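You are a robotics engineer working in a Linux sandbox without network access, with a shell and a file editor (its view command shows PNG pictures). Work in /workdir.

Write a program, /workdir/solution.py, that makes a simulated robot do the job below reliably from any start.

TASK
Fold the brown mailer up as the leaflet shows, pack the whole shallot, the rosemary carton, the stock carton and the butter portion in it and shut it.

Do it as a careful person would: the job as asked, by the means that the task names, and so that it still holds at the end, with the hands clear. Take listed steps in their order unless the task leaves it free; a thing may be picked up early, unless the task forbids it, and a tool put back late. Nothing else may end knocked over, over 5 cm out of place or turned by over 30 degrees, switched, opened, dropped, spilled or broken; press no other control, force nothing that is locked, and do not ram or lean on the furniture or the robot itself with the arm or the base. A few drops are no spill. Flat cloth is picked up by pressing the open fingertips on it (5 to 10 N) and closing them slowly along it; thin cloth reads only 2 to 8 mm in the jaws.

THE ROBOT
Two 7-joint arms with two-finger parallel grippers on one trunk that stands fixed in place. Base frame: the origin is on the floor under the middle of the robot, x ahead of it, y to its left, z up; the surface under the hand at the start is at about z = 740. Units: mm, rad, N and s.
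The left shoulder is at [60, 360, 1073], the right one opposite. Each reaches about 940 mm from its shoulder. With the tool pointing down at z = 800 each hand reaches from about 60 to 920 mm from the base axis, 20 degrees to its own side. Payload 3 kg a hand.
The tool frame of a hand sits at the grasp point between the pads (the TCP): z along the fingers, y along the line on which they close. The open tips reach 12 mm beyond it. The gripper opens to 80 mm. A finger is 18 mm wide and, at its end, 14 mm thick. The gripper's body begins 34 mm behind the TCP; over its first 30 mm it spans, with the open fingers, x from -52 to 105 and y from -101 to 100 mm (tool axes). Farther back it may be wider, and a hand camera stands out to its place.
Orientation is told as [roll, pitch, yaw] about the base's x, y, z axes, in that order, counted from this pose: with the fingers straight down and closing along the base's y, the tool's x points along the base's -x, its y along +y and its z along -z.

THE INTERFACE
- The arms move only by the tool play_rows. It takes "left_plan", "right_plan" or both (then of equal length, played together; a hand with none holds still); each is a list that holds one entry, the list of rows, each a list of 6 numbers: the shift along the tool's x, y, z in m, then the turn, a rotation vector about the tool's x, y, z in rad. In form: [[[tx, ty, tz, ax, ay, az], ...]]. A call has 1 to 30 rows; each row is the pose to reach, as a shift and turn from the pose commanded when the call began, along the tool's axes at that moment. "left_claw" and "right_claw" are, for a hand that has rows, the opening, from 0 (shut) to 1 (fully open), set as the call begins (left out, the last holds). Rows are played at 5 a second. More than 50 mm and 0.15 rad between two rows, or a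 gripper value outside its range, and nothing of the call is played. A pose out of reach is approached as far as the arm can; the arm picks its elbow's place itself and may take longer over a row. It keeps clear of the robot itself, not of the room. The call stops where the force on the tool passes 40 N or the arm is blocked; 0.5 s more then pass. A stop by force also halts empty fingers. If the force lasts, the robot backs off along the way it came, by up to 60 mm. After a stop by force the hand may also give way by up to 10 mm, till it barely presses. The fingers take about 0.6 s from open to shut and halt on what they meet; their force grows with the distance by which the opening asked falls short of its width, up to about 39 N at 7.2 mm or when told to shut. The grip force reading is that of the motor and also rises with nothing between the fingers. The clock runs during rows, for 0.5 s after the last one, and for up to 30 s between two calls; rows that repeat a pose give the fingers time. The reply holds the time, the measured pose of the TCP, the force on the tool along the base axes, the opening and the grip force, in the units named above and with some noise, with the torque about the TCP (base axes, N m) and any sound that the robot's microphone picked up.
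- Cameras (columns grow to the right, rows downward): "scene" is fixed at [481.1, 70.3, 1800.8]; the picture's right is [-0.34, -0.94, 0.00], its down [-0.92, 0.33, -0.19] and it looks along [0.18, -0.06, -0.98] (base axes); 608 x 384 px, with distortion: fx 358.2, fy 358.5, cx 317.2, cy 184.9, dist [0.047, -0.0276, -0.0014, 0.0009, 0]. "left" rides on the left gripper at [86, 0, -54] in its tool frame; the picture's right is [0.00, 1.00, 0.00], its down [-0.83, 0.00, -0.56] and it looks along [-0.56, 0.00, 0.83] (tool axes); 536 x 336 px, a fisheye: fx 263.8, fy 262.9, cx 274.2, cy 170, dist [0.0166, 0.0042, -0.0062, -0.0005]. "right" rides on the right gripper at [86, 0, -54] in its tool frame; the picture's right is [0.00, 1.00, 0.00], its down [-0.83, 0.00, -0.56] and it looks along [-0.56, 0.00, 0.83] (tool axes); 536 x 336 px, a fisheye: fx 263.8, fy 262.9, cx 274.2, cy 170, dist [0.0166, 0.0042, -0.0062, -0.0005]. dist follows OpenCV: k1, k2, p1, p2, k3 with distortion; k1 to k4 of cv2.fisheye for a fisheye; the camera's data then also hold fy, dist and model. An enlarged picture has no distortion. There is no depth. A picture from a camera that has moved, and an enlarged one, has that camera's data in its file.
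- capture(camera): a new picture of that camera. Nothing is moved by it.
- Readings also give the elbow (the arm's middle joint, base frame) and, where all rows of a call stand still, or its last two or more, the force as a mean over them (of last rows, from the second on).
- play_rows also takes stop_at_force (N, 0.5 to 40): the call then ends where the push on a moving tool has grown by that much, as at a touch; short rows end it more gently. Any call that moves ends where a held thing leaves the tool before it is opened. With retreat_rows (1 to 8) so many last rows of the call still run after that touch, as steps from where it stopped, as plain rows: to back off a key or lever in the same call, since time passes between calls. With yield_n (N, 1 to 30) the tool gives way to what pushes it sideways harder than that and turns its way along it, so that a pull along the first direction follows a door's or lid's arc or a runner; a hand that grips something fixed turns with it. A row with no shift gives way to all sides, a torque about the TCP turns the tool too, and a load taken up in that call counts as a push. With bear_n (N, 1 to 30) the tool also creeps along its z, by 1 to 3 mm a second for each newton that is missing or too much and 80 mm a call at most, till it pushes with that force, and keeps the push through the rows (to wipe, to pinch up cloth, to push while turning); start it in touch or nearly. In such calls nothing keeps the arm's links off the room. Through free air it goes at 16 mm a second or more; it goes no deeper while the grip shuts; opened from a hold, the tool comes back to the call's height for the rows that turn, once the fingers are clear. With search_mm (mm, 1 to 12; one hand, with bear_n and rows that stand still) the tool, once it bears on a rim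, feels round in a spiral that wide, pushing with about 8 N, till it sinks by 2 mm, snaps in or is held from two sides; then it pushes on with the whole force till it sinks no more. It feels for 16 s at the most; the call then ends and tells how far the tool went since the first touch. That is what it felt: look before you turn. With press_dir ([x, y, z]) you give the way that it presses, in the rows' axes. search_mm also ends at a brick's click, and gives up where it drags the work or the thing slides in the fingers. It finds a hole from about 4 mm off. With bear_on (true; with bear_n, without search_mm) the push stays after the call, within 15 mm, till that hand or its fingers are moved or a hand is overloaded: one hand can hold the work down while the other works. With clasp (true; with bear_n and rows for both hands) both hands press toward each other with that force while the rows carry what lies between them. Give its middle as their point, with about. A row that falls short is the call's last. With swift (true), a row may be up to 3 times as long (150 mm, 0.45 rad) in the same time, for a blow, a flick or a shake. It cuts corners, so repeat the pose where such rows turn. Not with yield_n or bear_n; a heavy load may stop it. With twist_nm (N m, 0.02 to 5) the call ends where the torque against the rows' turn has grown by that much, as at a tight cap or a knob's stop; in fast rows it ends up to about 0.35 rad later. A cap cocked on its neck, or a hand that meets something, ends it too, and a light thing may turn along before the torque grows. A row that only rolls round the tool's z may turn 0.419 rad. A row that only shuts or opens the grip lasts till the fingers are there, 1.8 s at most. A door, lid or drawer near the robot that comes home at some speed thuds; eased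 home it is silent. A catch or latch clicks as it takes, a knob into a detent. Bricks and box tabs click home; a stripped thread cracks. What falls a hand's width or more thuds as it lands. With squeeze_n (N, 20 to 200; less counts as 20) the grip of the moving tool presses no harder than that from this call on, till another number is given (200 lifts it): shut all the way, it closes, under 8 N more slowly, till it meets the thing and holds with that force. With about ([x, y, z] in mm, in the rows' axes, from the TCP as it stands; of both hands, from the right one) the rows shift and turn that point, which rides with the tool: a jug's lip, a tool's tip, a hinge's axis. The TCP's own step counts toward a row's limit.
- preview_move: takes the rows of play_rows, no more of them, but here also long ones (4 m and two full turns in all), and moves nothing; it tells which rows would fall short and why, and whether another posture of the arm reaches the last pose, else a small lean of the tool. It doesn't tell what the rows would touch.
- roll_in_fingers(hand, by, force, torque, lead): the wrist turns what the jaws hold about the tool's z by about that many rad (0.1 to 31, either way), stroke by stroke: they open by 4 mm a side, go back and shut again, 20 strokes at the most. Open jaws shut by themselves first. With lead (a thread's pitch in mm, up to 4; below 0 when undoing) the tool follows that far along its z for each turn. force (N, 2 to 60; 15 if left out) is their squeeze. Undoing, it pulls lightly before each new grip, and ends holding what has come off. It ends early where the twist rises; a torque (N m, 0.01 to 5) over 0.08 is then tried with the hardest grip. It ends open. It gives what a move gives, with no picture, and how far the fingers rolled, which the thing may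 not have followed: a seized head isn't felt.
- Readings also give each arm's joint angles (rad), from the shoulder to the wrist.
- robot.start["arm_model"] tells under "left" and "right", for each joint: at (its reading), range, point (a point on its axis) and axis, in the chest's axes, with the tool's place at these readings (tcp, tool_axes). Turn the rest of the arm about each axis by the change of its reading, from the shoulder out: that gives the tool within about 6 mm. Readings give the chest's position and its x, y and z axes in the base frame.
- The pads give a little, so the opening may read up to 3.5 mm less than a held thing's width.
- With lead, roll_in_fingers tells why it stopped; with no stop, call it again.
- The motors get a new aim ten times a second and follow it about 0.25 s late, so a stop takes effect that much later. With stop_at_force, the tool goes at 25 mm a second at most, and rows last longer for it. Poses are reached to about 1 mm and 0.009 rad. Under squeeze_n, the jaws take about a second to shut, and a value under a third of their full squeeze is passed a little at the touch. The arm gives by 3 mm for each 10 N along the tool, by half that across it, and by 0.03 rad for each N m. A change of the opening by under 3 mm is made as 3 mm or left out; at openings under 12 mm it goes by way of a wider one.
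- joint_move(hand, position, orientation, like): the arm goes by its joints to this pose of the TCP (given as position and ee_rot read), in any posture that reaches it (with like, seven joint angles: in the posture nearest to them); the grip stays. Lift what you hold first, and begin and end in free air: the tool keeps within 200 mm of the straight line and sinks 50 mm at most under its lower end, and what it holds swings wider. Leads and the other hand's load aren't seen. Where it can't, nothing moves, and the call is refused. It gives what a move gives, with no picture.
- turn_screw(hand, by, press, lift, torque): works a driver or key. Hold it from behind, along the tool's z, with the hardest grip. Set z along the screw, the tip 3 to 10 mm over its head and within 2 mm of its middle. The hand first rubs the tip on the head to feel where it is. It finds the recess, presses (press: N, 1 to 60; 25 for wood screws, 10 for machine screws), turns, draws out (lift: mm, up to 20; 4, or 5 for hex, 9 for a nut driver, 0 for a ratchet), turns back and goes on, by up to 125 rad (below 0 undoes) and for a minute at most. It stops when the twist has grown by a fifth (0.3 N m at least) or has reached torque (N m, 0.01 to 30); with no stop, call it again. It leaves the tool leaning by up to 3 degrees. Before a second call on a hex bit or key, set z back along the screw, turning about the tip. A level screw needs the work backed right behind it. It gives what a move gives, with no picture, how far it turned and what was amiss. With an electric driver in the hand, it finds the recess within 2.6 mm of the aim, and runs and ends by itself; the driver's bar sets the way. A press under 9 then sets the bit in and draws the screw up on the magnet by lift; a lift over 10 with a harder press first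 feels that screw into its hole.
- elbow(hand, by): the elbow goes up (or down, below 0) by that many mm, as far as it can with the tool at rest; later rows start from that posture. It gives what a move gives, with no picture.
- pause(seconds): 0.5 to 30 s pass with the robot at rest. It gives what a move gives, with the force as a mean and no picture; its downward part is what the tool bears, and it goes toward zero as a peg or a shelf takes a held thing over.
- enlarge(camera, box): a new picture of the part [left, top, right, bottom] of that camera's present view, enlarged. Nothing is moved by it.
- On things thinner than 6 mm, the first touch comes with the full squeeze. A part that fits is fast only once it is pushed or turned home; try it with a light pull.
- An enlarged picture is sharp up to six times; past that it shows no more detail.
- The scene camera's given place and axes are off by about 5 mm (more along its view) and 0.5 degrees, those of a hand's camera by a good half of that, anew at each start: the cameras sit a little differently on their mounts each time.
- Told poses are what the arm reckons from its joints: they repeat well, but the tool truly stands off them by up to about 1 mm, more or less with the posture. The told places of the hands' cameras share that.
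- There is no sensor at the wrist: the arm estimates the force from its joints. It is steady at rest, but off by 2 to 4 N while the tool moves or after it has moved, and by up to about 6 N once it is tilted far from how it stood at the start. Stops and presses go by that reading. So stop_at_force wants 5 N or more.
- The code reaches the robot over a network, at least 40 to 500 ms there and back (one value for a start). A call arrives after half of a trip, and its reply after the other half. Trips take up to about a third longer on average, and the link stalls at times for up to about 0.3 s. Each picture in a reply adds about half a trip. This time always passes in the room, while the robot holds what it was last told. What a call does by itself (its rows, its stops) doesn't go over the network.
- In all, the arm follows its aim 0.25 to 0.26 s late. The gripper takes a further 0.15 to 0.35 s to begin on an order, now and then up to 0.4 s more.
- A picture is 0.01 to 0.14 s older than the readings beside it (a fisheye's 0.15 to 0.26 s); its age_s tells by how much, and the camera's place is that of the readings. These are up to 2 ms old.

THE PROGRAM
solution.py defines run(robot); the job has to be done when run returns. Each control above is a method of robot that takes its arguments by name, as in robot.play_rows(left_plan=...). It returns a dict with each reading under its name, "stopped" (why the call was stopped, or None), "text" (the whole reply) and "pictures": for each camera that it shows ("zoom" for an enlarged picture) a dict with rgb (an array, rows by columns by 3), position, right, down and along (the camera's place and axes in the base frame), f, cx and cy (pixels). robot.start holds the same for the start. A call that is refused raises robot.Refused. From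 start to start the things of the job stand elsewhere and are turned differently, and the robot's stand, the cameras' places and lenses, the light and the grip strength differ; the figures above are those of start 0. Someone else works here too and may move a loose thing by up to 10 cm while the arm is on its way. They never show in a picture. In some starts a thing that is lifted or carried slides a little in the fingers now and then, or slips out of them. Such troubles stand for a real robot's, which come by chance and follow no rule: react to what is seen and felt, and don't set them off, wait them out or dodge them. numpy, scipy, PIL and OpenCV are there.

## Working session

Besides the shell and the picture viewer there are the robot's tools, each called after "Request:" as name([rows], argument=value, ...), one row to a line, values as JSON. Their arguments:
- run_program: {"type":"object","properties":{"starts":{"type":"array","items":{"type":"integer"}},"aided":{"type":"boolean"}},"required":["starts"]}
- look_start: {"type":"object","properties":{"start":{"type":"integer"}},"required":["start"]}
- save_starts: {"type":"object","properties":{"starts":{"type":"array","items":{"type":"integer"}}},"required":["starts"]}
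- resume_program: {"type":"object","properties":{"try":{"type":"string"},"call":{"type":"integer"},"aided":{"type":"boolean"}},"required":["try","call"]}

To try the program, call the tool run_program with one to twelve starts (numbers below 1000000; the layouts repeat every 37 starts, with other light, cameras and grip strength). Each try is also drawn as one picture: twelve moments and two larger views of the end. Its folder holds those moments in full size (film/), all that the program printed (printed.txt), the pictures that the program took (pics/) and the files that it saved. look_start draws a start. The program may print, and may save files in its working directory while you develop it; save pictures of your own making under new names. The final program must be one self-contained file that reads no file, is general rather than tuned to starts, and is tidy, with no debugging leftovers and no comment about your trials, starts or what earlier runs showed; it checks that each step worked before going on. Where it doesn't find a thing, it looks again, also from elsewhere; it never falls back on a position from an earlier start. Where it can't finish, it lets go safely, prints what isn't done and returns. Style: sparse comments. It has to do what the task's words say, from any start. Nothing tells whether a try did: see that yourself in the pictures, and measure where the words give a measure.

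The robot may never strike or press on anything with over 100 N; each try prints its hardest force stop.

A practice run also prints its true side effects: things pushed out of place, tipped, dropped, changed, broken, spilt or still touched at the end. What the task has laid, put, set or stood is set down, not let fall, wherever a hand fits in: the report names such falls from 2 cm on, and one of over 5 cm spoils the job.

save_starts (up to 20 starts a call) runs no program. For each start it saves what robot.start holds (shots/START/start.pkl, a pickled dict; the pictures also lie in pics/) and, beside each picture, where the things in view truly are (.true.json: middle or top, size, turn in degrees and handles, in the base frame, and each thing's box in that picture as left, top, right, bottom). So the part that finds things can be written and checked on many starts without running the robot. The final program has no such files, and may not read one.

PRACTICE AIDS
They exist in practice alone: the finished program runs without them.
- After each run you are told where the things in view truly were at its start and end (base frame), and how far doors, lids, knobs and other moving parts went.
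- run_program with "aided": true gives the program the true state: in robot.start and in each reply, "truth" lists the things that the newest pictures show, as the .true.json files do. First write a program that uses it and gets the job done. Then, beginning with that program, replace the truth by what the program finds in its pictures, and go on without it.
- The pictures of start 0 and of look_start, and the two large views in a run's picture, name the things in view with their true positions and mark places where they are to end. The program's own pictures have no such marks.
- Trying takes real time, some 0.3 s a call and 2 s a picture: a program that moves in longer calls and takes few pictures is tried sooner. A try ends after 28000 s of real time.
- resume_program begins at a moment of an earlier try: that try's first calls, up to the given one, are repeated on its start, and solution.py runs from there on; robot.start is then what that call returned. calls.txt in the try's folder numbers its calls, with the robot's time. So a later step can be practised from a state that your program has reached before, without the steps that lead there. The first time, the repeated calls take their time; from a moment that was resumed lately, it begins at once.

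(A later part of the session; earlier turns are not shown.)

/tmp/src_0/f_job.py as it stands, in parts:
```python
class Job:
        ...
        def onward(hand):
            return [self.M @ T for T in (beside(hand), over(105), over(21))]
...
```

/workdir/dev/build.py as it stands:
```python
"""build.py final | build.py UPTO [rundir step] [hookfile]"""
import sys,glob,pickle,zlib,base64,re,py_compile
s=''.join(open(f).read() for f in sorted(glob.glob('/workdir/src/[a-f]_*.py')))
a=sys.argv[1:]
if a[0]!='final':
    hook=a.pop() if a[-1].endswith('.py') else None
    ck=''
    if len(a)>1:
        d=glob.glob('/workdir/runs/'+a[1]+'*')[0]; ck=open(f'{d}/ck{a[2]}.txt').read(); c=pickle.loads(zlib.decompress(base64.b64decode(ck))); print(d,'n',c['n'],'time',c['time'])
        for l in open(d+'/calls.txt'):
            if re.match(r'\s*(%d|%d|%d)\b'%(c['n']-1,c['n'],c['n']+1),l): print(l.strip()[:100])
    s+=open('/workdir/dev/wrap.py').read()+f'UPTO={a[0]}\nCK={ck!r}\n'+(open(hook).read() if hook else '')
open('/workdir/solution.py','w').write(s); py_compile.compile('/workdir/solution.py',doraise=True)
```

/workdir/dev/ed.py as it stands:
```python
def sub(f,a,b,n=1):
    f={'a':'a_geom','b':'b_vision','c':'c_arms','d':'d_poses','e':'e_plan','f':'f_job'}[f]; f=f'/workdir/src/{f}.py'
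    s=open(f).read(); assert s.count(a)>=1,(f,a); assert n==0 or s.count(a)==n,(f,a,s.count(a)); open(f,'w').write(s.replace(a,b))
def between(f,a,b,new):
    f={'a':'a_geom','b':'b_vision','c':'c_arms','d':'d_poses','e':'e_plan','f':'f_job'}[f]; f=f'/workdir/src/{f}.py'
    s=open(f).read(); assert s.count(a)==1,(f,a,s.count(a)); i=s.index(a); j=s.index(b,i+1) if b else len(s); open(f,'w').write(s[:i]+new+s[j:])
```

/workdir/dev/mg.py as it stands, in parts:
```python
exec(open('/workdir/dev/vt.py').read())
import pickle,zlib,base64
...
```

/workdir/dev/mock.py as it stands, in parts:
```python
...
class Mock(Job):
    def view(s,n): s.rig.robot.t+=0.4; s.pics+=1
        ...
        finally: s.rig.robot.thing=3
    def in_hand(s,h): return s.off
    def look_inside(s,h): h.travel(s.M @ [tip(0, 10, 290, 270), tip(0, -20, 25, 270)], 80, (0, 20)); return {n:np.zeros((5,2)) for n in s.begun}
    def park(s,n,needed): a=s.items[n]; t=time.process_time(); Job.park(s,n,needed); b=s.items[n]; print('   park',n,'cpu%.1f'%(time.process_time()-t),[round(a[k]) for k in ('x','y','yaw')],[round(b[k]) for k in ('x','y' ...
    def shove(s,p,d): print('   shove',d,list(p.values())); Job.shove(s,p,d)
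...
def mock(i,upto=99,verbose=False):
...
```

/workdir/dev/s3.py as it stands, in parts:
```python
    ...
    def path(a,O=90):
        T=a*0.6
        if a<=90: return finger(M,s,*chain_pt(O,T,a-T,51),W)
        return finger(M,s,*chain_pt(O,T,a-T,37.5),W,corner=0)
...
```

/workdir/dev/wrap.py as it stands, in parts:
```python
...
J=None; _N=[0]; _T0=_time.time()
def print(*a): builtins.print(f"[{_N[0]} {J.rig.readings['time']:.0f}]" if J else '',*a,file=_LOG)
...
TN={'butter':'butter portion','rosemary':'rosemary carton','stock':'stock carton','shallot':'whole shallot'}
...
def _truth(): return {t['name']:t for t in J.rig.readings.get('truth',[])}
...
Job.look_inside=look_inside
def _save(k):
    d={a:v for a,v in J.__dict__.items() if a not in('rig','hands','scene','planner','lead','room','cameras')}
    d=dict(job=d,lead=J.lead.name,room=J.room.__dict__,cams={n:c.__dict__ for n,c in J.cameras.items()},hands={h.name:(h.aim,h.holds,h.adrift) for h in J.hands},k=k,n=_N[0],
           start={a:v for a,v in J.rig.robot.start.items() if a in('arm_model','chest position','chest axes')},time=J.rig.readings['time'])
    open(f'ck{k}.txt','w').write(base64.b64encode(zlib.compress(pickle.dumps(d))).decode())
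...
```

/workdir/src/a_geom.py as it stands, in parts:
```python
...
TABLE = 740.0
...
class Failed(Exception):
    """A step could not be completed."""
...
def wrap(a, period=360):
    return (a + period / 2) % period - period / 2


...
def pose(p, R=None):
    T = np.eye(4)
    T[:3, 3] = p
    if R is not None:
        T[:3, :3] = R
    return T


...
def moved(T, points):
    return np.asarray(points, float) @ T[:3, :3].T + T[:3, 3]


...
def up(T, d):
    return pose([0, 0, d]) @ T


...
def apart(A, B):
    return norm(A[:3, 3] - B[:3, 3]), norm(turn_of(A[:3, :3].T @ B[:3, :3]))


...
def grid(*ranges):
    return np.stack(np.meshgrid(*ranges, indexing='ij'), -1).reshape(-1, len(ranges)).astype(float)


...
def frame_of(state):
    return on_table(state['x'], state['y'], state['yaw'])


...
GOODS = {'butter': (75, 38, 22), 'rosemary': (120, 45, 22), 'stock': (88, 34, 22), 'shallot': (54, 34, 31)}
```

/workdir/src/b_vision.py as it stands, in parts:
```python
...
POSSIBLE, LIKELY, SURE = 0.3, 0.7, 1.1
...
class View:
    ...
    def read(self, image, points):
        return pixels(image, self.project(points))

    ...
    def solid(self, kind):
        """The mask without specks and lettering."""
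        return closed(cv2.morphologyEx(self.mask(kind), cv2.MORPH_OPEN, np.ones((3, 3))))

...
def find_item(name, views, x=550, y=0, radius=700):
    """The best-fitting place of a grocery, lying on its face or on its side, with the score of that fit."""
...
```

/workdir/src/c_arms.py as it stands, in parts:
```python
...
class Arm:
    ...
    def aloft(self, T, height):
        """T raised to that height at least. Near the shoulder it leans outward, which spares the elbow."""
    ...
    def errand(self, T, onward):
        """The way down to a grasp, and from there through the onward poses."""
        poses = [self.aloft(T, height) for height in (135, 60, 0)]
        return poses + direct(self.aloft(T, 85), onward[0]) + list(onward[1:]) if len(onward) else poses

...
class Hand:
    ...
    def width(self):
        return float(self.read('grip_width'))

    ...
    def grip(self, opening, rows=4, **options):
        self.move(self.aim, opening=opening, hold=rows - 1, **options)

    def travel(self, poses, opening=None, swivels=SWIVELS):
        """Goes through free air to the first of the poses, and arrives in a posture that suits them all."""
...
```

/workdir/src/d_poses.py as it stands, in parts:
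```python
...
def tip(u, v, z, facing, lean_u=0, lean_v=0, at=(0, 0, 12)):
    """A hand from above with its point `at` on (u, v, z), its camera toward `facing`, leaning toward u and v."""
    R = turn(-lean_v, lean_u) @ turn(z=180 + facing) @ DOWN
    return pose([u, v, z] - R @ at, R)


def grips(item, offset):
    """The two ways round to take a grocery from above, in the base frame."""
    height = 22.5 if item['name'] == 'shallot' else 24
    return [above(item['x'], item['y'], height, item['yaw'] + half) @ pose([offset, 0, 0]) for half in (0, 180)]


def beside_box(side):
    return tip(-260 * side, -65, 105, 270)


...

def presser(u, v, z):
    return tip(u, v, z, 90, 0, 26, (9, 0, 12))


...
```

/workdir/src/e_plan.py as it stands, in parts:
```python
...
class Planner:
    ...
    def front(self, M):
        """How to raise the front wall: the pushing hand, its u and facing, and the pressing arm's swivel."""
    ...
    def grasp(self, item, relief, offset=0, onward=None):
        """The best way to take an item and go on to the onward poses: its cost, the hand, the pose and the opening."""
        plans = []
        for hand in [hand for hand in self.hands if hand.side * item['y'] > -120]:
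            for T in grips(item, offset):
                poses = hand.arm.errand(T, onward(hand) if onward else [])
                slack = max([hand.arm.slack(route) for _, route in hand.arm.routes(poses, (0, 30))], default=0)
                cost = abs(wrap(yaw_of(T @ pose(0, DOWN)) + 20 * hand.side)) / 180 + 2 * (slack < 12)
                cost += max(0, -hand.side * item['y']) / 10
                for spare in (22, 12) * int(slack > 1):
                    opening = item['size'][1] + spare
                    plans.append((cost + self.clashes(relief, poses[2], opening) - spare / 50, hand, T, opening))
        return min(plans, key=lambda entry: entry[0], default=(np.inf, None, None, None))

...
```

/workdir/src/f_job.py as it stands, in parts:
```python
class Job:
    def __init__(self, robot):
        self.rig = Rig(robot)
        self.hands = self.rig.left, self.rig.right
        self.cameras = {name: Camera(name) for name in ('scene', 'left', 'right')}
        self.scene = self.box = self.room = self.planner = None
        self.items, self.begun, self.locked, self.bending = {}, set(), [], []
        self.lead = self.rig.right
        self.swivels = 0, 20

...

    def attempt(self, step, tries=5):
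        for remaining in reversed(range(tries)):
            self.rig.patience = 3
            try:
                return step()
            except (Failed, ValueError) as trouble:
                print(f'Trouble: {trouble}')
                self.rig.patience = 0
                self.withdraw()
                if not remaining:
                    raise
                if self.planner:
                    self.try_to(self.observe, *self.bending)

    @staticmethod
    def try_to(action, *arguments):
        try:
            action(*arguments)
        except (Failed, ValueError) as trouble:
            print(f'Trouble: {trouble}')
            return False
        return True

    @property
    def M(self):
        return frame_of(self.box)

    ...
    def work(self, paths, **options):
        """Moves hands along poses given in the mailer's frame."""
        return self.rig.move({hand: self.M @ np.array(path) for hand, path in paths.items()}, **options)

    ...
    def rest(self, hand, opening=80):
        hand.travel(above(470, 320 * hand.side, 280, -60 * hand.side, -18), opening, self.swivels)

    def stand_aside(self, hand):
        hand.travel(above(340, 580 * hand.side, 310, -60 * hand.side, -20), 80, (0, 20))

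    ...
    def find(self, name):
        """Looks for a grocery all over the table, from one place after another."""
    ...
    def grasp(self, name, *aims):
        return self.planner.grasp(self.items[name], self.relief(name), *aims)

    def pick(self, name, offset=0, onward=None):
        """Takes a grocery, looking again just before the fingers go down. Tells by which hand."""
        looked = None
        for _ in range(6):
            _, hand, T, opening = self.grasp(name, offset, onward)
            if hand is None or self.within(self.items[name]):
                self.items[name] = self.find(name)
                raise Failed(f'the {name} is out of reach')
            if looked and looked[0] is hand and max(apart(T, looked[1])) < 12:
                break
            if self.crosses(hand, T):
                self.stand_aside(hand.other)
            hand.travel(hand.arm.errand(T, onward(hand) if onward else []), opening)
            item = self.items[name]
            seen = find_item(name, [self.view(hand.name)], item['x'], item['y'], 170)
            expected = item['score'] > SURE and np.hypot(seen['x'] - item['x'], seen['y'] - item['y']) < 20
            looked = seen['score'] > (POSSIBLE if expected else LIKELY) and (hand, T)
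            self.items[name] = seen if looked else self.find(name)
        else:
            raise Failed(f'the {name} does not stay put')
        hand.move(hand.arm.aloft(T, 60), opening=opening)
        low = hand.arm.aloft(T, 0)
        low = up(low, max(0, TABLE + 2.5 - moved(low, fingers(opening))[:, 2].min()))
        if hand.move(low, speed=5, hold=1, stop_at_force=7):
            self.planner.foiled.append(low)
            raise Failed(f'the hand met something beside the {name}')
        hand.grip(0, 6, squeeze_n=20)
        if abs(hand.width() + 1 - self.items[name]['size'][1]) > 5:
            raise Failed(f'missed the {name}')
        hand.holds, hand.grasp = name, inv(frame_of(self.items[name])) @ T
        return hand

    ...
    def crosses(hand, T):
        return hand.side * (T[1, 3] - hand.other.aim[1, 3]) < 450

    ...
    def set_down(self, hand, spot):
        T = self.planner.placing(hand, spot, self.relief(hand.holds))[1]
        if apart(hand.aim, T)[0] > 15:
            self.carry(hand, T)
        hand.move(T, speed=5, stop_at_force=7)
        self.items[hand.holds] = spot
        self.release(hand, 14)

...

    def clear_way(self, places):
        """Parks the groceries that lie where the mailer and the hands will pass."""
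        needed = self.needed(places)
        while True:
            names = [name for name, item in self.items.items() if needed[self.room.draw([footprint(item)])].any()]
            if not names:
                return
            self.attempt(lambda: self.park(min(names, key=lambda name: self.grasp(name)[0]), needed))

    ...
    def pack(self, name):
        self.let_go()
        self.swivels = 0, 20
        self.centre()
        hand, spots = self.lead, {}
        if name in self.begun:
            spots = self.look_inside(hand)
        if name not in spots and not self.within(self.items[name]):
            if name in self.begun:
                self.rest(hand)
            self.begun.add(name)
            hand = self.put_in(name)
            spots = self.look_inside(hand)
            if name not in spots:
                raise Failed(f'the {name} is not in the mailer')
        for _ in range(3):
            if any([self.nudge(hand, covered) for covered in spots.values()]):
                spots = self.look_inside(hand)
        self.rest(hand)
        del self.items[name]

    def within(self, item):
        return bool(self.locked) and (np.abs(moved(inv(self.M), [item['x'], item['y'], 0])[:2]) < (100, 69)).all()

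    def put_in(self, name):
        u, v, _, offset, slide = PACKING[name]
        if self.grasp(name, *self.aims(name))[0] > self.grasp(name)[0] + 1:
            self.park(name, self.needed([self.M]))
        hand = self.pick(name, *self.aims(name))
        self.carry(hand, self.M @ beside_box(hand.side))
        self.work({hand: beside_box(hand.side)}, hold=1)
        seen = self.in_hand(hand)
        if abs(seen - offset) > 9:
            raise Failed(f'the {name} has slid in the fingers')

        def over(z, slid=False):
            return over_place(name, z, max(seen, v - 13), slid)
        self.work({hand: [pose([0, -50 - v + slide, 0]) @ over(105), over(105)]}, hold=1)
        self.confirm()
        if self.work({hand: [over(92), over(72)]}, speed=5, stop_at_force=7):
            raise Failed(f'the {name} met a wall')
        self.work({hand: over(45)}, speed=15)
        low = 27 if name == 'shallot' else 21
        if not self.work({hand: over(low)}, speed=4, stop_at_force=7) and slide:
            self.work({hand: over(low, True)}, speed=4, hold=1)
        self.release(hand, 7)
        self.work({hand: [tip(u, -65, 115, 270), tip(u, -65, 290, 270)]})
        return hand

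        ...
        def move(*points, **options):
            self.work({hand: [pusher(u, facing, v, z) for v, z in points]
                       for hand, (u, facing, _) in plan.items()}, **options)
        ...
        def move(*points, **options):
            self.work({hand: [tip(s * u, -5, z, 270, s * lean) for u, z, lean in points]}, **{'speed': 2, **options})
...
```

```bash
cd /workdir; grep -h "inside" runs/08[7-9]_*/log.txt runs/09[01]_*/log.txt | grep -v "rosemary 0.[67]" > /tmp/ins.txt; python3 - <<'E'
import re,numpy as np
D={}
for l in open('/tmp/ins.txt'):
    for n,f,a in re.findall(r'(\w+) (\d\.\d\d) (\[\[.*?\]\])',l):
        D.setdefault(n,[]).append([float(f)]+list(np.ravel(eval(a))))
for n,v in D.items():
    v=np.array(v); print(n,len(v),'min',v.min(0),'max',v.max(0))
E
grep -l nudge runs/08*/log.txt runs/09*/log.txt; grep -h "held thing left" runs/08*/log.txt runs/09*/log.txt | grep '!' | cut -c1-120
```

```text
butter 121 min [  0.92 -48.    26.   -37.    64.  ] max [ 1.09 -2.   34.   -4.   66.  ]
rosemary 90 min [  1. -74. -28. -60.  56.] max [  1.1 -66.  -20.  -50.   66. ]
stock 61 min [  1.1  26.   62.  -56.   34. ] max [  1.21  40.    98.   -50.    40.  ]
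shallot 28 min [  0.41 -12.    18.   -55.   -16.  ] max [  0.63  -6.    26.   -44.   -10.  ]
runs/091_start60/log.txt
[385 816]   ! move:1712<lock_side:1716<fold_side:1655 stops so far: 3, the hardest at 43 N / stopped in row 5 (right han
[44 93]   ! carry:1325<set_down:1333<park:1360 stopped in row 18 (right hand): the held thing left the tool; the command
[27 63]   ! carry:1333<set_down:1341<park:1368 stopped in row 6 (right hand): the held thing left the tool; the commande
[396 826]   ! carry:1333<put_in:1409<pack:1382 stopped in row 8 (left hand): the held thing left the tool; the commanded
[505 1049]   ! shut:1918 stopped in row 8 (left hand): the held thing left the tool; the commanded pose is now the measu
[528 1048]   ! shut:1922 stopped in row 8 (left hand): the held thing left the tool; the commanded pose is now the measu
[519 1022]   ! shut:1922 stops so far: 2, the hardest at 40 N / stopped in row 7 (right hand): the held thing left the t
[28 70]   ! carry:1382<set_down:1387<park:1414 stopped in row 6 (left hand): the held thing left the tool; the commanded
[498 996]   ! shut:1928 stopped in row 8 (right hand): the held thing left the tool; the commanded pose is now the measu
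[29 65]   ! carry:1388<set_down:1393<park:1420 stopped in row 7 (left hand): the held thing left the tool; the commanded
[521 1020]   ! shut:1928 stops so far: 3, the hardest at 40 N / stopped in row 8 (left hand): the held thing left the to
[380 754]   ! carry:1388<put_in:1457<pack:1439 stopped in row 5 (right hand): the held thing left the tool; the commande
[397 806]   ! put_in:1465<pack:1439 stops so far: 2, the hardest at 40 N / stopped in row 7 (left hand): the held thing 
```

```bash
cd /workdir; grep "inside" runs/08[7-9]_*/log.txt runs/09[01]_*/log.txt | grep -E "stock [0-9.]+ \[\[[0-9]+, (8|9)[0-9]\]|stock [0-9.]+ \[\[2[0-9]|rosemary [0-9.]+ \[\[[-0-9]+, [-0-9]+\], \[-(58|60)|butter [0-9.]+ \[\[-[1-4][0-9]" | cut -c1-260 | head -30
```

```text
runs/087_start24/log.txt:[408 842]   inside butter 1.03 [[-6, 31], [-8, 66]][13, 30, 14] rosemary 1.05 [[-70, -24], [-50, 66]][-48, 8, 14] stock 1.19 [[34, 96], [-52, 38]][53, -10, 14]
runs/088_start33/log.txt:[394 825]   inside rosemary 1.05 [[-70, -24], [-52, 66]][-48, 8, 14] butter 1.03 [[-47, 32], [-8, 66]][11, 30, 14]
runs/088_start33/log.txt:[414 858]   inside rosemary 1.05 [[-70, -24], [-54, 66]][-48, 8, 14] stock 1.17 [[36, 72], [-54, 36]][55, -8, 14] butter 1.06 [[-48, 31], [-37, 65]][11, 30, 14]
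runs/089_start56/log.txt:[387 903]   inside rosemary 1.05 [[-70, -24], [-52, 66]][-48, 7, 14] butter 0.98 [[-44, 30], [-8, 66]][12, 29, 14]
runs/089_start56/log.txt:[407 940]   inside rosemary 1.07 [[-70, -24], [-52, 66]][-48, 8, 14] stock 1.20 [[36, 74], [-54, 36]][54, -9, 14] butter 1.06 [[-48, 32], [-13, 66]][13, 30, 14]
runs/089_start56/log.txt:[428 982]   inside rosemary 1.02 [[-70, -24], [-52, 66]][-48, 7, 14] stock 1.20 [[34, 72], [-54, 36]][55, -10, 14] shallot 0.46 [[-8, 22], [-48, -12]][7, -34, 18] butter 1.02 [[-48, 32], [-8, 66]][13, 29, 14]
runs/090_start37/log.txt:[448 897]   inside butter 1.04 [[-48, 30], [-8, 66]][12, 30, 14] rosemary 1.07 [[-74, -26], [-52, 66]][-50, 8, 14] shallot 0.61 [[-12, 20], [-54, -12]][7, -35, 18] stock 1.20 [[34, 70], [-54, 38]][53, -9, 14]
runs/090_start42/log.txt:[418 859]   inside stock 1.21 [[32, 72], [-54, 36]][54, -10, 14] butter 1.09 [[-46, 32], [-10, 66]][13, 30, 14] rosemary 1.07 [[-70, -24], [-52, 66]][-47, 8, 14]
runs/090_start44/log.txt:[428 848]   inside butter 0.96 [[-6, 30], [-6, 66]][11, 30, 14] rosemary 1.05 [[-70, -24], [-60, 58]][-47, -1, 14]
runs/090_start44/log.txt:[450 881]   inside butter 0.92 [[-6, 29], [-6, 64]][11, 30, 14] rosemary 1.04 [[-70, -24], [-60, 58]][-47, -1, 14] stock 1.18 [[32, 70], [-54, 36]][53, -9, 14]
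runs/090_start45/log.txt:[420 833]   inside stock 1.19 [[34, 98], [-52, 36]][54, -9, 14] butter 0.97 [[-6, 30], [-8, 64]][13, 29, 14] rosemary 1.02 [[-70, -26], [-52, 66]][-48, 7, 14]
runs/090_start45/log.txt:[429 849]   inside stock 1.10 [[26, 62], [-52, 36]][45, -8, 14] butter 0.95 [[-10, 26], [-8, 64]][9, 30, 14] rosemary 1.03 [[-70, -26], [-52, 66]][-48, 7, 14]
runs/090_start46/log.txt:[371 757]   inside butter 1.00 [[-4, 32], [-10, 64]][13, 30, 14] rosemary 1.03 [[-68, -22], [-60, 56]][-47, -1, 14]
runs/090_start46/log.txt:[393 791]   inside stock 1.18 [[36, 72], [-52, 38]][55, -7, 14] butter 1.01 [[-6, 32], [-8, 64]][14, 30, 14] rosemary 1.05 [[-70, -24], [-60, 58]][-46, -1, 14]
runs/090_start46/log.txt:[415 826]   inside shallot 0.51 [[-6, 24], [-52, -15]][8, -33, 18] stock 1.16 [[38, 76], [-52, 36]][55, -7, 14] butter 0.98 [[-2, 34], [-8, 64]][14, 30, 14] rosemary 1.03 [[-66, -20], [-60, 58]][-46, -1, 14]
runs/091_start52/log.txt:[433 861]   inside rosemary 1.06 [[-70, -24], [-52, 66]][-47, 7, 14] butter 1.01 [[-6, 32], [-10, 64]][12, 29, 14] stock 1.19 [[34, 94], [-54, 36]][54, -10, 14]
```

```bash
cd /workdir; python3 - <<'E'
import json,glob
for d in sorted(glob.glob('runs/089_*')+glob.glob('runs/09[01]_*')):
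    L=[json.loads(l) for l in open(d+'/trace.jsonl')]
    for i,r in enumerate(L):
        if r['at'].startswith('put_in') and 'as much as' in r['note']:
            h='left' if 'left hand' in r['note'] else 'right'
            print(d,r['n'],r['at'],r['note'][-150:][:90],round(r[h+'_position'][2]-752,1),r[h+'_wrist_force'],L[i-1][h+'_wrist_force'],r[h+'_grip_width'],{k:[round(x) for x in v[:3]]+[v[4]] for k,v in r['ti'].items()})
E
```

```text
runs/089_start3 404 put_in:1461<pack:1430 row 6 (right hand): the force on the tool changed by as much as was asked; the commanded p 21.0 [-3.7, -1.9, 0.4] [-0.8, -1.3, -0.3] 33.2 {'butter': [519, -20, 754, 0], 'rosemary': [501, 41, 754, 0], 'stock': [479, -59, 760, 0], 'shallot': [450, 390, 755, 0]}
runs/089_start3 439 put_in:1461<pack:1430  row 6 (left hand): the force on the tool changed by as much as was asked; the commanded p 25.4 [-1.3, 0.9, 2.5] [-1.3, 0.9, 0.3] 32.9 {'butter': [521, -21, 754, 0], 'rosemary': [502, 40, 754, 0], 'stock': [480, -60, 754, 0], 'shallot': [459, -11, 770, 0]}
runs/089_start41 441 put_in:1461<pack:1430 row 6 (right hand): the force on the tool changed by as much as was asked; the commanded p 21.0 [1.7, -1.5, 2.2] [-1.2, -0.7, 0.7] 33.5 {'butter': [508, -14, 754, 0], 'rosemary': [486, 46, 754, 0], 'stock': [469, -55, 760, 0], 'shallot': [440, 366, 755, 0]}
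runs/089_start41 463 put_in:1461<pack:1430  row 6 (left hand): the force on the tool changed by as much as was asked; the commanded p 25.4 [1.6, -0.4, 1.7] [2.1, -0.4, 1.7] 32.9 {'butter': [508, -14, 754, 0], 'rosemary': [485, 46, 754, 0], 'stock': [469, -55, 754, 0], 'shallot': [445, -7, 770, 0]}
runs/089_start67 428 put_in:1461<pack:1430  row 6 (left hand): the force on the tool changed by as much as was asked; the commanded p 25.3 [1.6, 2.2, 0.6] [0.0, 1.1, 1.4] 33.0 {'butter': [514, -22, 754, 0], 'rosemary': [493, 38, 754, 0], 'stock': [475, -62, 754, 0], 'shallot': [456, -13, 770, 1]}
runs/089_start68 446 put_in:1461<pack:1430  row 6 (left hand): the force on the tool changed by as much as was asked; the commanded p 24.9 [-0.8, -1.3, -0.5] [-0.2, -1.9, -2.0] 33.0 {'butter': [524, -13, 754, 0], 'rosemary': [505, 48, 754, 0], 'stock': [484, -54, 754, 0], 'shallot': [461, -6, 769, 0]}
runs/090_start44 421 put_in:1465<pack:1433  row 6 (left hand): the force on the tool changed by as much as was asked; the commanded p 20.9 [0.6, -0.8, 1.1] [0.4, -0.2, -0.9] 43.6 {'butter': [524, -21, 754, 0], 'rosemary': [496, 39, 760, 0], 'stock': [406, -435, 751, 0], 'shallot': [383, 377, 755, 0]}
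runs/090_start46 365 put_in:1465<pack:1433  row 6 (left hand): the force on the tool changed by as much as was asked; the commanded p 21.3 [0.9, 0.4, 1.6] [-0.3, -0.9, 1.4] 43.6 {'butter': [517, -8, 754, 0], 'rosemary': [485, 50, 760, 0], 'stock': [418, -364, 751, 0], 'shallot': [377, 478, 755, 0]}
runs/090_start46 387 put_in:1465<pack:1433 row 6 (right hand): the force on the tool changed by as much as was asked; the commanded p 20.7 [0.8, 0.6, -0.3] [0.6, -0.7, -0.6] 33.4 {'butter': [517, -9, 754, 0], 'rosemary': [485, 50, 754, 0], 'stock': [481, -52, 760, 0], 'shallot': [377, 478, 755, 0]}
runs/091_start49 410 put_in:1471<pack:1439 row 6 (right hand): the force on the tool changed by as much as was asked; the commanded p 21.1 [-0.7, 0.5, 1.5] [-0.5, 0.0, -0.4] 33.5 {'butter': [525, -9, 754, 0], 'rosemary': [503, 53, 754, 0], 'stock': [487, -50, 760, 0], 'shallot': [648, 364, 755, 0]}
runs/091_start55 412 put_in:1471<pack:1439 row 6 (right hand): the force on the tool changed by as much as was asked; the commanded p 21.7 [-0.4, -0.3, 0.1] [-1.0, -1.3, 0.4] 33.4 {'butter': [514, -17, 754, 0], 'rosemary': [493, 43, 754, 0], 'stock': [474, -58, 760, 0], 'shallot': [485, 365, 755, 0]}
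```

```bash
cd /workdir; cat dev/ed.py; cp -r src src_bak_2040; cat > /tmp/e1.py <<'E'
import sys; sys.path.insert(0,'/workdir/dev')
from ed import *
sub('f','''        self.items, self.begun, self.locked, self.bending = {}, set(), [], []
''','''        self.items, self.astray, self.packed, self.fetched = {}, set(), set(), []
        self.locked, self.bending = [], []
''',1)
sub('f','def attempt(self, step, tries=5):','def attempt(self, step, tries=6):',1)
between('f','        looked = None\n        for _ in range(6):','        hand.move(hand.arm.aloft(T, 60), opening=opening)','''        for _ in range(6):
            _, hand, T, opening = self.grasp(name, offset, onward)
            if hand is None:
                self.items[name] = self.find(name)
                raise Failed(f'the {name} is out of reach')
            if self.crosses(hand, T):
                self.stand_aside(hand.other)
            hand.travel(hand.arm.errand(T, onward(hand) if onward else []), opening)
            item = self.items[name]
            seen = find_item(name, [self.view(hand.name)], item['x'], item['y'], 170)
            expected = item['score'] > SURE and np.hypot(seen['x'] - item['x'], seen['y'] - item['y']) < 20
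            if seen['score'] < (POSSIBLE if expected else LIKELY):
                self.items[name] = self.find(name)
                continue
            self.items[name], planned = seen, T
            T = min(grips(seen, offset), key=lambda way: apart(way, planned)[1])
            if seen['size'] == item['size'] and max(apart(T, planned)) < (30 if name == 'shallot' else 12):
                break
        else:
            raise Failed(f'the {name} does not stay put')
''')
E
python3 - <<'E'
print(open('/workdir/dev/ed.py').read())
E
grep -n "item" runs/091_start53/log.txt | cut -c1-150
```

```text
def sub(f,a,b,n=1):
    f={'a':'a_geom','b':'b_vision','c':'c_arms','d':'d_poses','e':'e_plan','f':'f_job'}[f]; f=f'/workdir/src/{f}.py'
    s=open(f).read(); assert s.count(a)>=1,(f,a); assert n==0 or s.count(a)==n,(f,a,s.count(a)); open(f,'w').write(s.replace(a,b))
def between(f,a,b,new):
    f={'a':'a_geom','b':'b_vision','c':'c_arms','d':'d_poses','e':'e_plan','f':'f_job'}[f]; f=f'/workdir/src/{f}.py'
    s=open(f).read(); assert s.count(a)==1,(f,a,s.count(a)); i=s.index(a); j=s.index(b,i+1) if b else len(s); open(f,'w').write(s[:i]+new+s[j:])
def sub(f,a,b,n=1):
    f={'a':'a_geom','b':'b_vision','c':'c_arms','d':'d_poses','e':'e_plan','f':'f_job'}[f]; f=f'/workdir/src/{f}.py'
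    s=open(f).read(); assert s.count(a)>=1,(f,a); assert n==0 or s.count(a)==n,(f,a,s.count(a)); open(f,'w').write(s.replace(a,b))
def between(f,a,b,new):
    f={'a':'a_geom','b':'b_vision','c':'c_arms','d':'d_poses','e':'e_plan','f':'f_job'}[f]; f=f'/workdir/src/{f}.py'
    s=open(f).read(); assert s.count(a)==1,(f,a,s.count(a)); i=s.index(a); j=s.index(b,i+1) if b else len(s); open(f,'w').write(s[:i]+new+s[j:])

2:[11 12]   item shallot (398 369 76) w34 sc2.97 err(0.2 -6.2 2)
5:[13 34]   item stock (571 -315 165) w34 sc1.35 err(-1.1 0.5 0)
6:[23 56]   item rosemary (566 316 124) w45 sc1.35 err(0.5 -2.0 -0)
7:[33 76]   item butter (414 -306 91) w38 sc1.35 err(-1.2 -1.8 -0)
51:[348 765]   item butter (425 -376 0) w38 sc1.35 err(-1.1 -0.4 0)
57:[370 805]   item rosemary (523 375 0) w45 sc1.35 err(0.1 -1.5 0)
63:[393 843]   item stock (536 -364 -0) w34 sc1.35 err(-0.6 0.1 -0)
69:[414 878]   item shallot (399 372 70) w34 sc1.19 err(0.9 -3.4 -4)
70:[419 887]   item shallot (397 367 73) w34 sc1.32 err(-0.6 -7.5 -1)
71:[421 894]   item shallot (399 371 70) w34 sc1.08 err(1.0 -3.6 -4)
72:[423 900]   item shallot (398 368 71) w34 sc1.30 err(-0.1 -7.5 -3)
73:[425 907]   item shallot (399 371 69) w34 sc1.19 err(1.2 -3.6 -5)
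74:[427 913]   item shallot (398 368 71) w34 sc1.29 err(0.1 -7.3 -3)
78:[443 940]   item shallot (399 371 70) w34 sc1.13 err(1.1 -3.7 -4)
79:[445 947]   item shallot (398 367 72) w34 sc1.32 err(-0.4 -8.0 -2)
80:[447 953]   item shallot (399 371 71) w34 sc1.15 err(1.2 -3.7 -3)
```

```bash
cd /workdir; cat > /tmp/e1.py <<'E'
import sys; sys.path.insert(0,'/workdir/dev')
from ed import *
sub('f','''        self.items, self.begun, self.locked, self.bending = {}, set(), [], []
''','''        self.items, self.astray, self.packed, self.fetched = {}, set(), set(), []
        self.locked, self.bending = [], []
''',1)
sub('f','def attempt(self, step, tries=5):','def attempt(self, step, tries=6):',1)
sub('e','''                cost += max(0, -hand.side * item['y']) / 10
''','''                cost += max(0, -hand.side * item['y']) / 10 - 0.3 * (max(apart(poses[0], hand.aim)) < 30)
''')
sub('f','if hand is None or self.within(self.items[name]):','if hand is None:')
between('f',"        hand.grip(0, 6, squeeze_n=20)\n        if abs(hand.width() + 1","    @staticmethod\n    def crosses",'''        self.take(hand, name, inv(frame_of(self.items[name])) @ T, self.items[name]['size'][1:2])
        return hand

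    def take(self, hand, name, grasp, widths):
        hand.grip(0, 6, squeeze_n=20)
        if not min(widths) - 6 < hand.width() < max(widths) + 4:
            raise Failed(f'missed the {name}')
        hand.holds, hand.grasp = name, grasp
        self.astray.add(name)

''')
between('f',"        self.items[hand.holds] = spot\n","    def clear_way",'''        self.release(hand, 14, spot)

    def release(self, hand, spare, spot):
        name, hand.holds = hand.holds, None
        if hand.width() < 12:
            raise Failed(f'the {name} has slipped out of the fingers')
        self.items[name] = spot
        self.astray.discard(name)
        hand.grip(hand.width() + spare, 3, squeeze_n=200)
        hand.move(up(hand.aim, 95), hold=1)

''')
between('f',"        hand, spots = self.lead, {}\n","    def put_in",'''        if name in self.astray:
            self.retrieve(name)
        hand = self.lead if name in self.packed else self.put_in(name)
        covered = self.cover(self.peer(hand, 0, 10), name, 24, 98, -66)
        if not len(covered) or name not in self.fetched and (np.abs(covered[:, 0]).max() > 92
                                                              or covered[:, 1].min() < -63):
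            self.astray.add(name)
            raise Failed(f'the {name} is not in its place')
        self.rest(hand)
        del self.items[name]

''')
between('f',"        if not self.work({hand: over(low)}, speed=4, stop_at_force=7) and slide:","    def in_hand",'''        if self.work({hand: over(low)}, speed=4, stop_at_force=7):
            low = max(low, hand.aim[2, 3] - TABLE - 12)
        if slide:
            self.work({hand: over(low, True)}, speed=4, hold=1)
        self.release(hand, 7, self.items[name])
        self.packed.add(name)
        self.work({hand: [tip(u, -65, 115, 270), tip(u, -65, 290, 270)]})
        return hand

    def peer(self, hand, u, v):
        """A view down into the mailer."""
        hand.travel(self.M @ [tip(u, v, 290, 270), tip(u, -20, 25, 270)], 80, (0, 20))
        return self.view(hand.name)

    def cover(self, view, name, z, half_width, front):
        """The spots (u, v) at the height z that a grocery covers in this view."""
        us, vs = range(-half_width, half_width + 1, 2), range(front, 67, 2)
        cells = grid(us, vs, [z])
        shown = view.read(view.solid(name), moved(self.M, cells)).reshape(len(us), len(vs)) > 0.5
        blobs = cv2.connectedComponents(shown.astype(np.uint8))[1].ravel()
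        largest = blobs == 1 + np.bincount(blobs, minlength=2)[1:].argmax()
        return cells[largest & (4 * largest.sum() > 0.2 * np.prod(GOODS[name][:2])), :2]

    def locate(self, hand, name):
        """The height and the spots of a grocery in or beside the mailer, from two views; None if it is not there."""
        views = [self.peer(hand, -u * hand.side, -40) for u in (40, 160)]
        found = []
        for z in range(12, 100, 3):
            pair = [self.cover(view, name, z, 220, -140) for view in views]
            if all(map(len, pair)):
                found.append((norm(near_part(pair[0]) - near_part(pair[1])), z, np.concatenate(pair)))
        miss, z, covered = min(found, key=lambda entry: entry[0], default=(np.inf, 0, 0))
        return (z, covered) if miss < 20 else None

    def retrieve(self, name):
        """Brings a grocery that has gone astray back to where it can be taken as usual."""
        self.packed.discard(name)
        hand = self.hands[int(self.items[name]['y'] < 0)]
        place = self.locate(hand, name)
        u, v = place[1].mean(0) if place else (np.inf, 0)
        if abs(u) > 112 or v < -80:
            self.rest(hand)
            if place:
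                self.slide_out(u, v)
            self.items[name] = self.find(name)
        elif self.fetched.count(name) < 2 or place[0] > 45:
            self.fetched.append(name)
            self.fetch(hand, name, *place)
        else:
            self.packed.add(name)
        self.astray.discard(name)

    def slide_out(self, u, v):
        """Presses a fingertip on what lies beside the mailer, and draws it away from the wall."""
        s = 1 if u > 0 else -1
        hand = self.hands[s > 0]
        u = s * max(abs(u), 143 * (v > -80))
        hand.travel(self.M @ [tip(u, v, 290, 270), tip(u, v, 25, 270), tip(s * 240, v, 25, 270)], 0, (0, 20))
        self.work({hand: tip(u, v, 95, 270)}, hold=1)
        if self.work({hand: tip(u, v, 19, 270)}, speed=4, stop_at_force=6):
            hand.move(pose(self.M[:3, 0] * (s * 240 - u)) @ hand.aim, speed=4, bear_n=4)
            hand.aim = hand.at()
        hand.move(up(hand.aim, 90))
        self.rest(hand)

    def fetch(self, hand, name, z, covered):
        """Takes a grocery out of the mailer by its near part, and sets it down where it came from."""
        item = self.items[name]
        u, v = near_part(covered)
        du, dv = np.linalg.eigh(np.cov(covered.T))[1][:, 1]
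        twist = np.clip(wrap(np.degrees(np.arctan2(-du, dv)), 180), -25, 25)
        v = min(v, 12 - 1.5 * abs(twist))
        opening = GOODS[name][1] + 16
        low = max(z - 8, 68 if abs(u) + opening / 2 > 98 else 20.5)

        def at(height):
            return tip(u, v, height, 270 + twist)
        self.work({hand: [tip(u, -40, 290, 270), at(200), at(max(z + 25, 75))]}, opening=opening, hold=1)
        if self.work({hand: at(low)}, speed=4, hold=1, stop_at_force=7):
            hand.move(up(hand.aim, 1.5), hold=1)
        grasp = inv(frame_of(item)) @ grips(item, max(GOODS[name][0] / 2 - 22, 0))[0]
        self.take(hand, name, grasp, GOODS[name][1:])
        self.work({hand: [at(160), up(beside_box(hand.side), 55)]}, speed=15)
        self.set_down(hand, item)

''')
sub('d','''def presser(u, v, z):''','''def near_part(covered):
    """The middle of a grocery's end that is nearest to the front."""
    return covered[covered[:, 1] < covered[:, 1].min() + 44].mean(0)


def presser(u, v, z):''')
E
python3 /tmp/e1.py; grep -n "begun\|within\|look_inside\|nudge" src/*.py dev/wrap.py dev/mock.py | cut -c1-140
```

```text
src/c_arms.py:104:        """The ways to pass the poses within the joints' limits, each with the swivel that it begins at."""
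src/f_job.py:511:                raise Failed('the mailer cannot be brought within reach')
dev/wrap.py:74:_li=Job.look_inside
dev/wrap.py:75:def look_inside(self,hand):
dev/wrap.py:78:Job.look_inside=look_inside
dev/mock.py:97:    def look_inside(s,h): h.travel(s.M @ [tip(0, 10, 290, 270), tip(0, -20, 25, 270)], 80, (0, 20)); return {n:np.zeros((5,2)
```

```bash
cd /workdir; python3 - <<'E'
s=open('dev/wrap.py').read()
i=s.index('_li=Job.look_inside'); j=s.index('def _save')
s=s[:i]+'''def _tloc(n):
    t=_truth().get(TN[n]); return t and (moved(inv(J.M),t['centre']).round().astype(int).tolist(),round(wrap(t['yaw']-J.box['yaw']-90,180)),t.get('tilt'))
_cover=Job.cover
def cover(self,view,n,z,w,f):
    c=_cover(self,view,n,z,w,f)
    if w==98: print('  inside',n,len(c) and f"{4*len(c)/np.prod(GOODS[n][:2]):.2f} {np.percentile(c,(0,100),0).T.round().astype(int).tolist()}",_tloc(n))
    return c
Job.cover=cover
_locate=Job.locate
def locate(self,hand,n):
    r=_locate(self,hand,n); print('  locate',n,r and (r[0],r[1].mean(0).round(),near_part(r[1]).round()),'true',_tloc(n)); return r
Job.locate=locate
'''+s[j:]
open('dev/wrap.py','w').write(s)
s=open('dev/mock.py').read()
i=s.index('    def look_inside'); j=s.index('    def park')
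s=s[:i]+"    def cover(s,*a): return np.zeros((5,2))\n"+s[j:]
open('dev/mock.py','w').write(s)
E
python3 dev/mock.py [14] 99 2>&1 | cut -c1-220; python3 dev/build.py 10 091_start60 10
```

```text
start 14
   park stock cpu0.4 [542, -242, 177] [500, -364, 0]
   park rosemary cpu0.5 [400, 329, 86] [440, 376, 0]
   park butter cpu0.5 [343, -152, 111] [392, -376, 0]
   front right -38 0
   raise the front wall t=181 n=67 sw=11 pics=13 {'slack': (-7, 'rq6@raise_front:435'), 'hand': (9, '@raise_front:433')}
   drag right 1 -34 [ 480. -120.]
   drag left -1 0 [485.   0.]
   fold in a front ear t=530 n=183 sw=32 pics=41 {'slack': (5, 'lq4@rest:69<let_go:594')}
   roll and lock a side wall t=674 n=239 sw=37 pics=49 {'slack': (4, 'rq4@rest:69<let_go:594'), 'hand': (34, '@raise_side:664<fold_side:624')}
   roll and lock a side wall t=766 n=277 sw=39 pics=57 {'hand': (24, '@fold_side:638')}
   pack the rosemary t=856 n=319 sw=44 pics=65 {'slack': (-10, 'lq1@put_in:308<pack:280')}
/workdir/runs/091_start60 n 386 time 789.0
385 786.1 s capture
386 789.0 s play_rows
387 791.4 s joint_move
```

Request:
resume_program(try="091_start60", call=386, aided=true)

```text
start 60: the program ran to its end; ended at 826 s after 26 calls; force stops 0; side effects: none; picture: runs/093_start60/film.png
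truly, at the start (base frame, mm): brown mailer middle [419.0, -19.0, 742.0], turned -134.0 degrees; whole shallot middle [255.0, 222.0, 755.0], turned -165.0 degrees; brown mailer inside top [422.0, -21.0, 743.0], turned -134.0 degrees; rosemary carton middle [521.0, 341.0, 751.0], turned -73.0 degrees; stock carton middle [448.0, -366.0, 751.0], turned 109.0 degrees; butter portion middle [338.0, -264.0, 751.0], turned -122.0 degrees; leaflet middle [823.0, 68.0, 873.0], turned -87.0 degrees; brown mailer left inner wall middle [564.0, 133.0, 742.0], turned to -0.0 degrees (shut 90.0, open 0.0); brown mailer left wall top middle [540.0, 108.0, 742.0], turned to -0.0 degrees (shut 90.0, open 0.0); brown mailer tuck flap middle [633.0, -222.0, 742.0], turned to 0.0 degrees (shut 90.0, open 0.0); brown mailer left outer wall middle [516.0, 83.0, 742.0], turned to 0.0 degrees (shut 90.0, open 0.0); brown mailer right lid wing middle [482.0, -245.0, 742.0], turned to 0.0 degrees (shut 90.0, open 0.0); brown mailer lid middle [564.0, -156.0, 742.0], turned to -0.0 degrees (shut 90.0, open 0.0); brown mailer left back ear middle [585.0, 12.0, 742.0], turned to -0.0 degrees (shut 90.0, open 0.0); brown mailer left front ear middle [441.0, 148.0, 742.0], turned to -0.0 degrees (shut 90.0, open 0.0); brown mailer back wall middle [492.0, -88.0, 742.0], turned to 0.0 degrees (shut 90.0, open 0.0)
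truly, at the end (base frame, mm): brown mailer middle [461.0, 2.0, 741.0], turned -89.0 degrees; whole shallot middle [397.0, 359.0, 755.0], turned 178.0 degrees; brown mailer inside top [465.0, 2.0, 743.0], turned -89.0 degrees; rosemary carton middle [467.0, 49.0, 754.0], turned 1.0 degrees; stock carton middle [452.0, -364.0, 751.0], turned 180.0 degrees; butter portion middle [491.0, -10.0, 754.0], turned -178.0 degrees; brown mailer left lid wing middle [529.0, 124.0, 874.0], turned to -0.4 degrees (shut 90.0, open 0.0); brown mailer right lid wing middle [535.0, -117.0, 874.0], turned to 0.1 degrees (shut 90.0, open 0.0); brown mailer left wall top middle [458.0, 107.0, 805.0], turned to 81.3 degrees (shut 90.0, open 0.0); brown mailer right wall top middle [463.0, -103.0, 805.0], turned to 80.6 degrees (shut 90.0, open 0.0); brown mailer left outer wall middle [458.0, 110.0, 773.0], turned to 89.6 degrees (shut 90.0, open 0.0); brown mailer right outer wall middle [463.0, -107.0, 773.0], turned to 89.6 degrees (shut 90.0, open 0.0); brown mailer tuck flap middle [534.0, 4.0, 967.0], turned to -0.0 degrees (shut 90.0, open 0.0); brown mailer left inner wall middle [458.0, 103.0, 774.0], turned to 98.0 degrees (shut 90.0, open 0.0); brown mailer right inner wall middle [463.0, -99.0, 775.0], turned to 98.7 degrees (shut 90.0, open 0.0); brown mailer left front ear middle [420.0, 106.0, 772.0], turned to 89.6 degrees (shut 90.0, open 0.0)
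truly, parts that move: brown mailer left inner wall turns from 90 (shut) to 0 (open) degrees: -0 at the start, -0 to 98.1 on the way, 98 at the end; brown mailer left wall top turns from 90 (shut) to 0 (open) degrees: -0 at the start, -0 to 81.3 on the way, 81.3 at the end; brown mailer tuck flap turns from 90 (shut) to 0 (open) degrees: 0 at the start, 0 to 0 on the way, -0 at the end; brown mailer left outer wall turns from 90 (shut) to 0 (open) degrees: 0 at the start, 0 to 89.6 on the way, 89.6 at the end; brown mailer right lid wing turns from 90 (shut) to 0 (open) degrees: 0 at the start, 0 to 0.1 on the way, 0.1 at the end; brown mailer lid turns from 90 (shut) to 0 (open) degrees: -0 at the start, -0.4 to -0 on the way, -0.4 at the end; brown mailer left back ear turns from 90 (shut) to 0 (open) degrees: -0 at the start, -0 to -0 on the way, -0 at the end; brown mailer left front ear turns from 90 (shut) to 0 (open) degrees: -0 at the start, -0 to 89.6 on the way, 89.6 at the end
```

```bash
cd /workdir; cat > dev/h_drop.py <<'E'
DROPS={'rosemary':[(-54,-43),(-140,-58),(-47,-5)],'stock':[(100,-55)],'shallot':[(10,-40)]}
def hook(job):
    inh=job.in_hand
    def in_hand(hand):
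        r=inh(hand); L=DROPS.get(hand.holds)
        if L:
            u,v=L.pop(0); job.fetched.clear(); print('DROP',hand.holds,u,v)
            job.work({hand: tip(u,v,105,270)},hold=1); hand.grip(70,3,squeeze_n=200); hand.grip(0,4,squeeze_n=20)
            raise Failed('dropped')
        return r
    job.in_hand=in_hand
    att=job.attempt
    job.attempt=lambda step,tries=10: att(step,tries)
E
python3 dev/build.py 12 091_start60 10 dev/h_drop.py
```

```text
/workdir/runs/091_start60 n 386 time 789.0
385 786.1 s capture
386 789.0 s play_rows
387 791.4 s joint_move
```

Request:
resume_program(try="091_start60", call=386, aided=true)

```text
start 60: the program ran to its end; ended at 1063 s after 189 calls; force stops 0; side effects: none; picture: runs/094_start60/film.png
truly, at the start (base frame, mm): brown mailer middle [419.0, -19.0, 742.0], turned -134.0 degrees; whole shallot middle [255.0, 222.0, 755.0], turned -165.0 degrees; brown mailer inside top [422.0, -21.0, 743.0], turned -134.0 degrees; rosemary carton middle [521.0, 341.0, 751.0], turned -73.0 degrees; stock carton middle [448.0, -366.0, 751.0], turned 109.0 degrees; butter portion middle [338.0, -264.0, 751.0], turned -122.0 degrees; leaflet middle [823.0, 68.0, 873.0], turned -87.0 degrees; brown mailer left inner wall middle [564.0, 133.0, 742.0], turned to -0.0 degrees (shut 90.0, open 0.0); brown mailer left wall top middle [540.0, 108.0, 742.0], turned to -0.0 degrees (shut 90.0, open 0.0); brown mailer tuck flap middle [633.0, -222.0, 742.0], turned to 0.0 degrees (shut 90.0, open 0.0); brown mailer left outer wall middle [516.0, 83.0, 742.0], turned to 0.0 degrees (shut 90.0, open 0.0); brown mailer right lid wing middle [482.0, -245.0, 742.0], turned to 0.0 degrees (shut 90.0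, open 0.0); brown mailer lid middle [564.0, -156.0, 742.0], turned to -0.0 degrees (shut 90.0, open 0.0); brown mailer left back ear middle [585.0, 12.0, 742.0], turned to -0.0 degrees (shut 90.0, open 0.0); brown mailer left front ear middle [441.0, 148.0, 742.0], turned to -0.0 degrees (shut 90.0, open 0.0); brown mailer back wall middle [492.0, -88.0, 742.0], turned to 0.0 degrees (shut 90.0, open 0.0)
truly, at the end (base frame, mm): brown mailer middle [460.0, 2.0, 741.0], turned -89.0 degrees; whole shallot middle [397.0, 359.0, 755.0], turned 178.0 degrees; brown mailer inside top [464.0, 2.0, 743.0], turned -89.0 degrees; rosemary carton middle [400.0, 189.0, 751.0], turned 1.0 degrees; stock carton middle [452.0, -364.0, 751.0], turned 180.0 degrees; butter portion middle [490.0, -10.0, 754.0], turned -179.0 degrees; brown mailer left lid wing middle [528.0, 124.0, 874.0], turned to -0.4 degrees (shut 90.0, open 0.0); brown mailer right lid wing middle [534.0, -117.0, 874.0], turned to 0.1 degrees (shut 90.0, open 0.0); brown mailer left wall top middle [458.0, 107.0, 805.0], turned to 84.3 degrees (shut 90.0, open 0.0); brown mailer right wall top middle [463.0, -103.0, 805.0], turned to 80.6 degrees (shut 90.0, open 0.0); brown mailer left outer wall middle [457.0, 111.0, 773.0], turned to 89.6 degrees (shut 90.0, open 0.0); brown mailer tuck flap middle [533.0, 4.0, 967.0], turned to -0.0 degrees (shut 90.0, open 0.0); brown mailer right outer wall middle [463.0, -106.0, 773.0], turned to 89.6 degrees (shut 90.0, open 0.0); brown mailer left inner wall middle [458.0, 103.0, 774.0], turned to 95.1 degrees (shut 90.0, open 0.0); brown mailer right inner wall middle [463.0, -99.0, 775.0], turned to 98.7 degrees (shut 90.0, open 0.0); decaf pod middle [382.0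, 520.0, 762.0], turned 60.0 degrees
truly, parts that move: brown mailer left inner wall turns from 90 (shut) to 0 (open) degrees: -0 at the start, -0 to 98.1 on the way, 95.1 at the end; brown mailer left wall top turns from 90 (shut) to 0 (open) degrees: -0 at the start, -0 to 84.3 on the way, 84.3 at the end; brown mailer tuck flap turns from 90 (shut) to 0 (open) degrees: 0 at the start, 0 to 0 on the way, -0 at the end; brown mailer left outer wall turns from 90 (shut) to 0 (open) degrees: 0 at the start, 0 to 89.6 on the way, 89.6 at the end; brown mailer right lid wing turns from 90 (shut) to 0 (open) degrees: 0 at the start, 0 to 0.1 on the way, 0.1 at the end; brown mailer lid turns from 90 (shut) to 0 (open) degrees: -0 at the start, -0.4 to -0 on the way, -0.4 at the end; brown mailer left back ear turns from 90 (shut) to 0 (open) degrees: -0 at the start, -0 to 89.6 on the way, 89.6 at the end; brown mailer left front ear turns from 90 (shut) to 0 (open) degrees: -0 at the start, -0 to 89.6 on the way, 89.6 at the end
```

```bash
cd /workdir; sed -E 's/ front=.*//' runs/094_start60/log.txt | cut -c1-200
```

```text
[387 789] == 10 pack the rosemary
[391 794]   item rosemary (498 376 0) w45 sc1.35 err(-2.8 0.1 0)
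[397 803]   inhand rosemary 1.4 2.9
[397 803] DROP rosemary -54 -43
[400 809] Trouble: dropped
[410 821]   obs 2068 sh1.00 n385 sp0.4 (458 1 -88) err(1.1 -1.9 0.1)
[414 826]   locate rosemary (78, array([-56., -52.]), array([-55., -65.])) true ([-54, -34, 51], 0, 41)
[425 850]   item rosemary (500 377 3) w45 sc1.35 err(-2.4 -0.6 -0)
[431 859]   inhand rosemary 1.0 1.6
[431 859] DROP rosemary -140 -58
[434 864] Trouble: dropped
[443 873]   obs 2068 sh1.00 n378 sp0.4 (458 1 -88) err(0.8 -1.8 -0.0)
[447 878]   locate rosemary (15, array([-140.,  -59.]), array([-139.,  -98.])) true ([-139, -56, 11], -1, 0)
[463 908]   item rosemary (398 188 1) w45 sc2.34 err(-1.8 -0.8 -0)
[466 913]   item rosemary (397 189 1) w45 sc1.35 err(-2.6 0.4 -0)
[468 917] Trouble: the hand met something beside the rosemary
[477 928]   obs 2068 sh1.00 n417 sp0.4 (458 1 -88) err(0.8 -2.2 -0.1)
[480 934]   item rosemary (399 189 1) w45 sc1.23 err(-0.9 -0.2 0)
[482 937] Trouble: the hand met something beside the rosemary
[492 948]   obs 2068 sh1.00 n410 sp0.4 (458 1 -88) err(0.5 -2.3 -0.0)
[495 954]   item rosemary (397 189 1) w45 sc1.35 err(-2.7 0.4 0)
[497 957] Trouble: the hand met something beside the rosemary
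[507 969]   obs 2068 sh1.00 n427 sp0.4 (458 1 -89) err(0.7 -2.3 -0.1)
[509 972]   item rosemary (397 190 1) w45 sc1.35 err(-2.7 0.5 -0)
[511 976] Trouble: the hand met something beside the rosemary
[521 987]   obs 2068 sh1.00 n417 sp0.4 (458 1 -88) err(1.2 -2.1 -0.1)
[523 991]   item rosemary (398 190 1) w45 sc1.35 err(-2.2 0.5 -0)
[525 995] Trouble: the hand met something beside the rosemary
[535 1006]   obs 2068 sh1.00 n426 sp0.4 (458 1 -88) err(0.9 -2.3 -0.1)
[537 1010]   item rosemary (397 189 1) w45 sc1.35 err(-2.5 0.2 -0)
[539 1014] Trouble: the hand met something beside the rosemary
[549 1025]   obs 2068 sh1.00 n420 sp0.4 (458 1 -89) err(0.8 -2.1 -0.2)
[551 1029]   item rosemary (397 189 1) w45 sc1.35 err(-2.6 0.4 -0)
[553 1033] Trouble: the hand met something beside the rosemary
[563 1044]   obs 2068 sh1.00 n417 sp0.4 (458 1 -89) err(0.9 -2.1 -0.2)
[565 1048]   item rosemary (397 190 1) w45 sc1.35 err(-2.7 0.6 -0)
[567 1052] Trouble: the hand met something beside the rosemary
[575 1063] Trouble: the hand met something beside the rosemary
[575 1063] NOT DONE pack the rosemary
```

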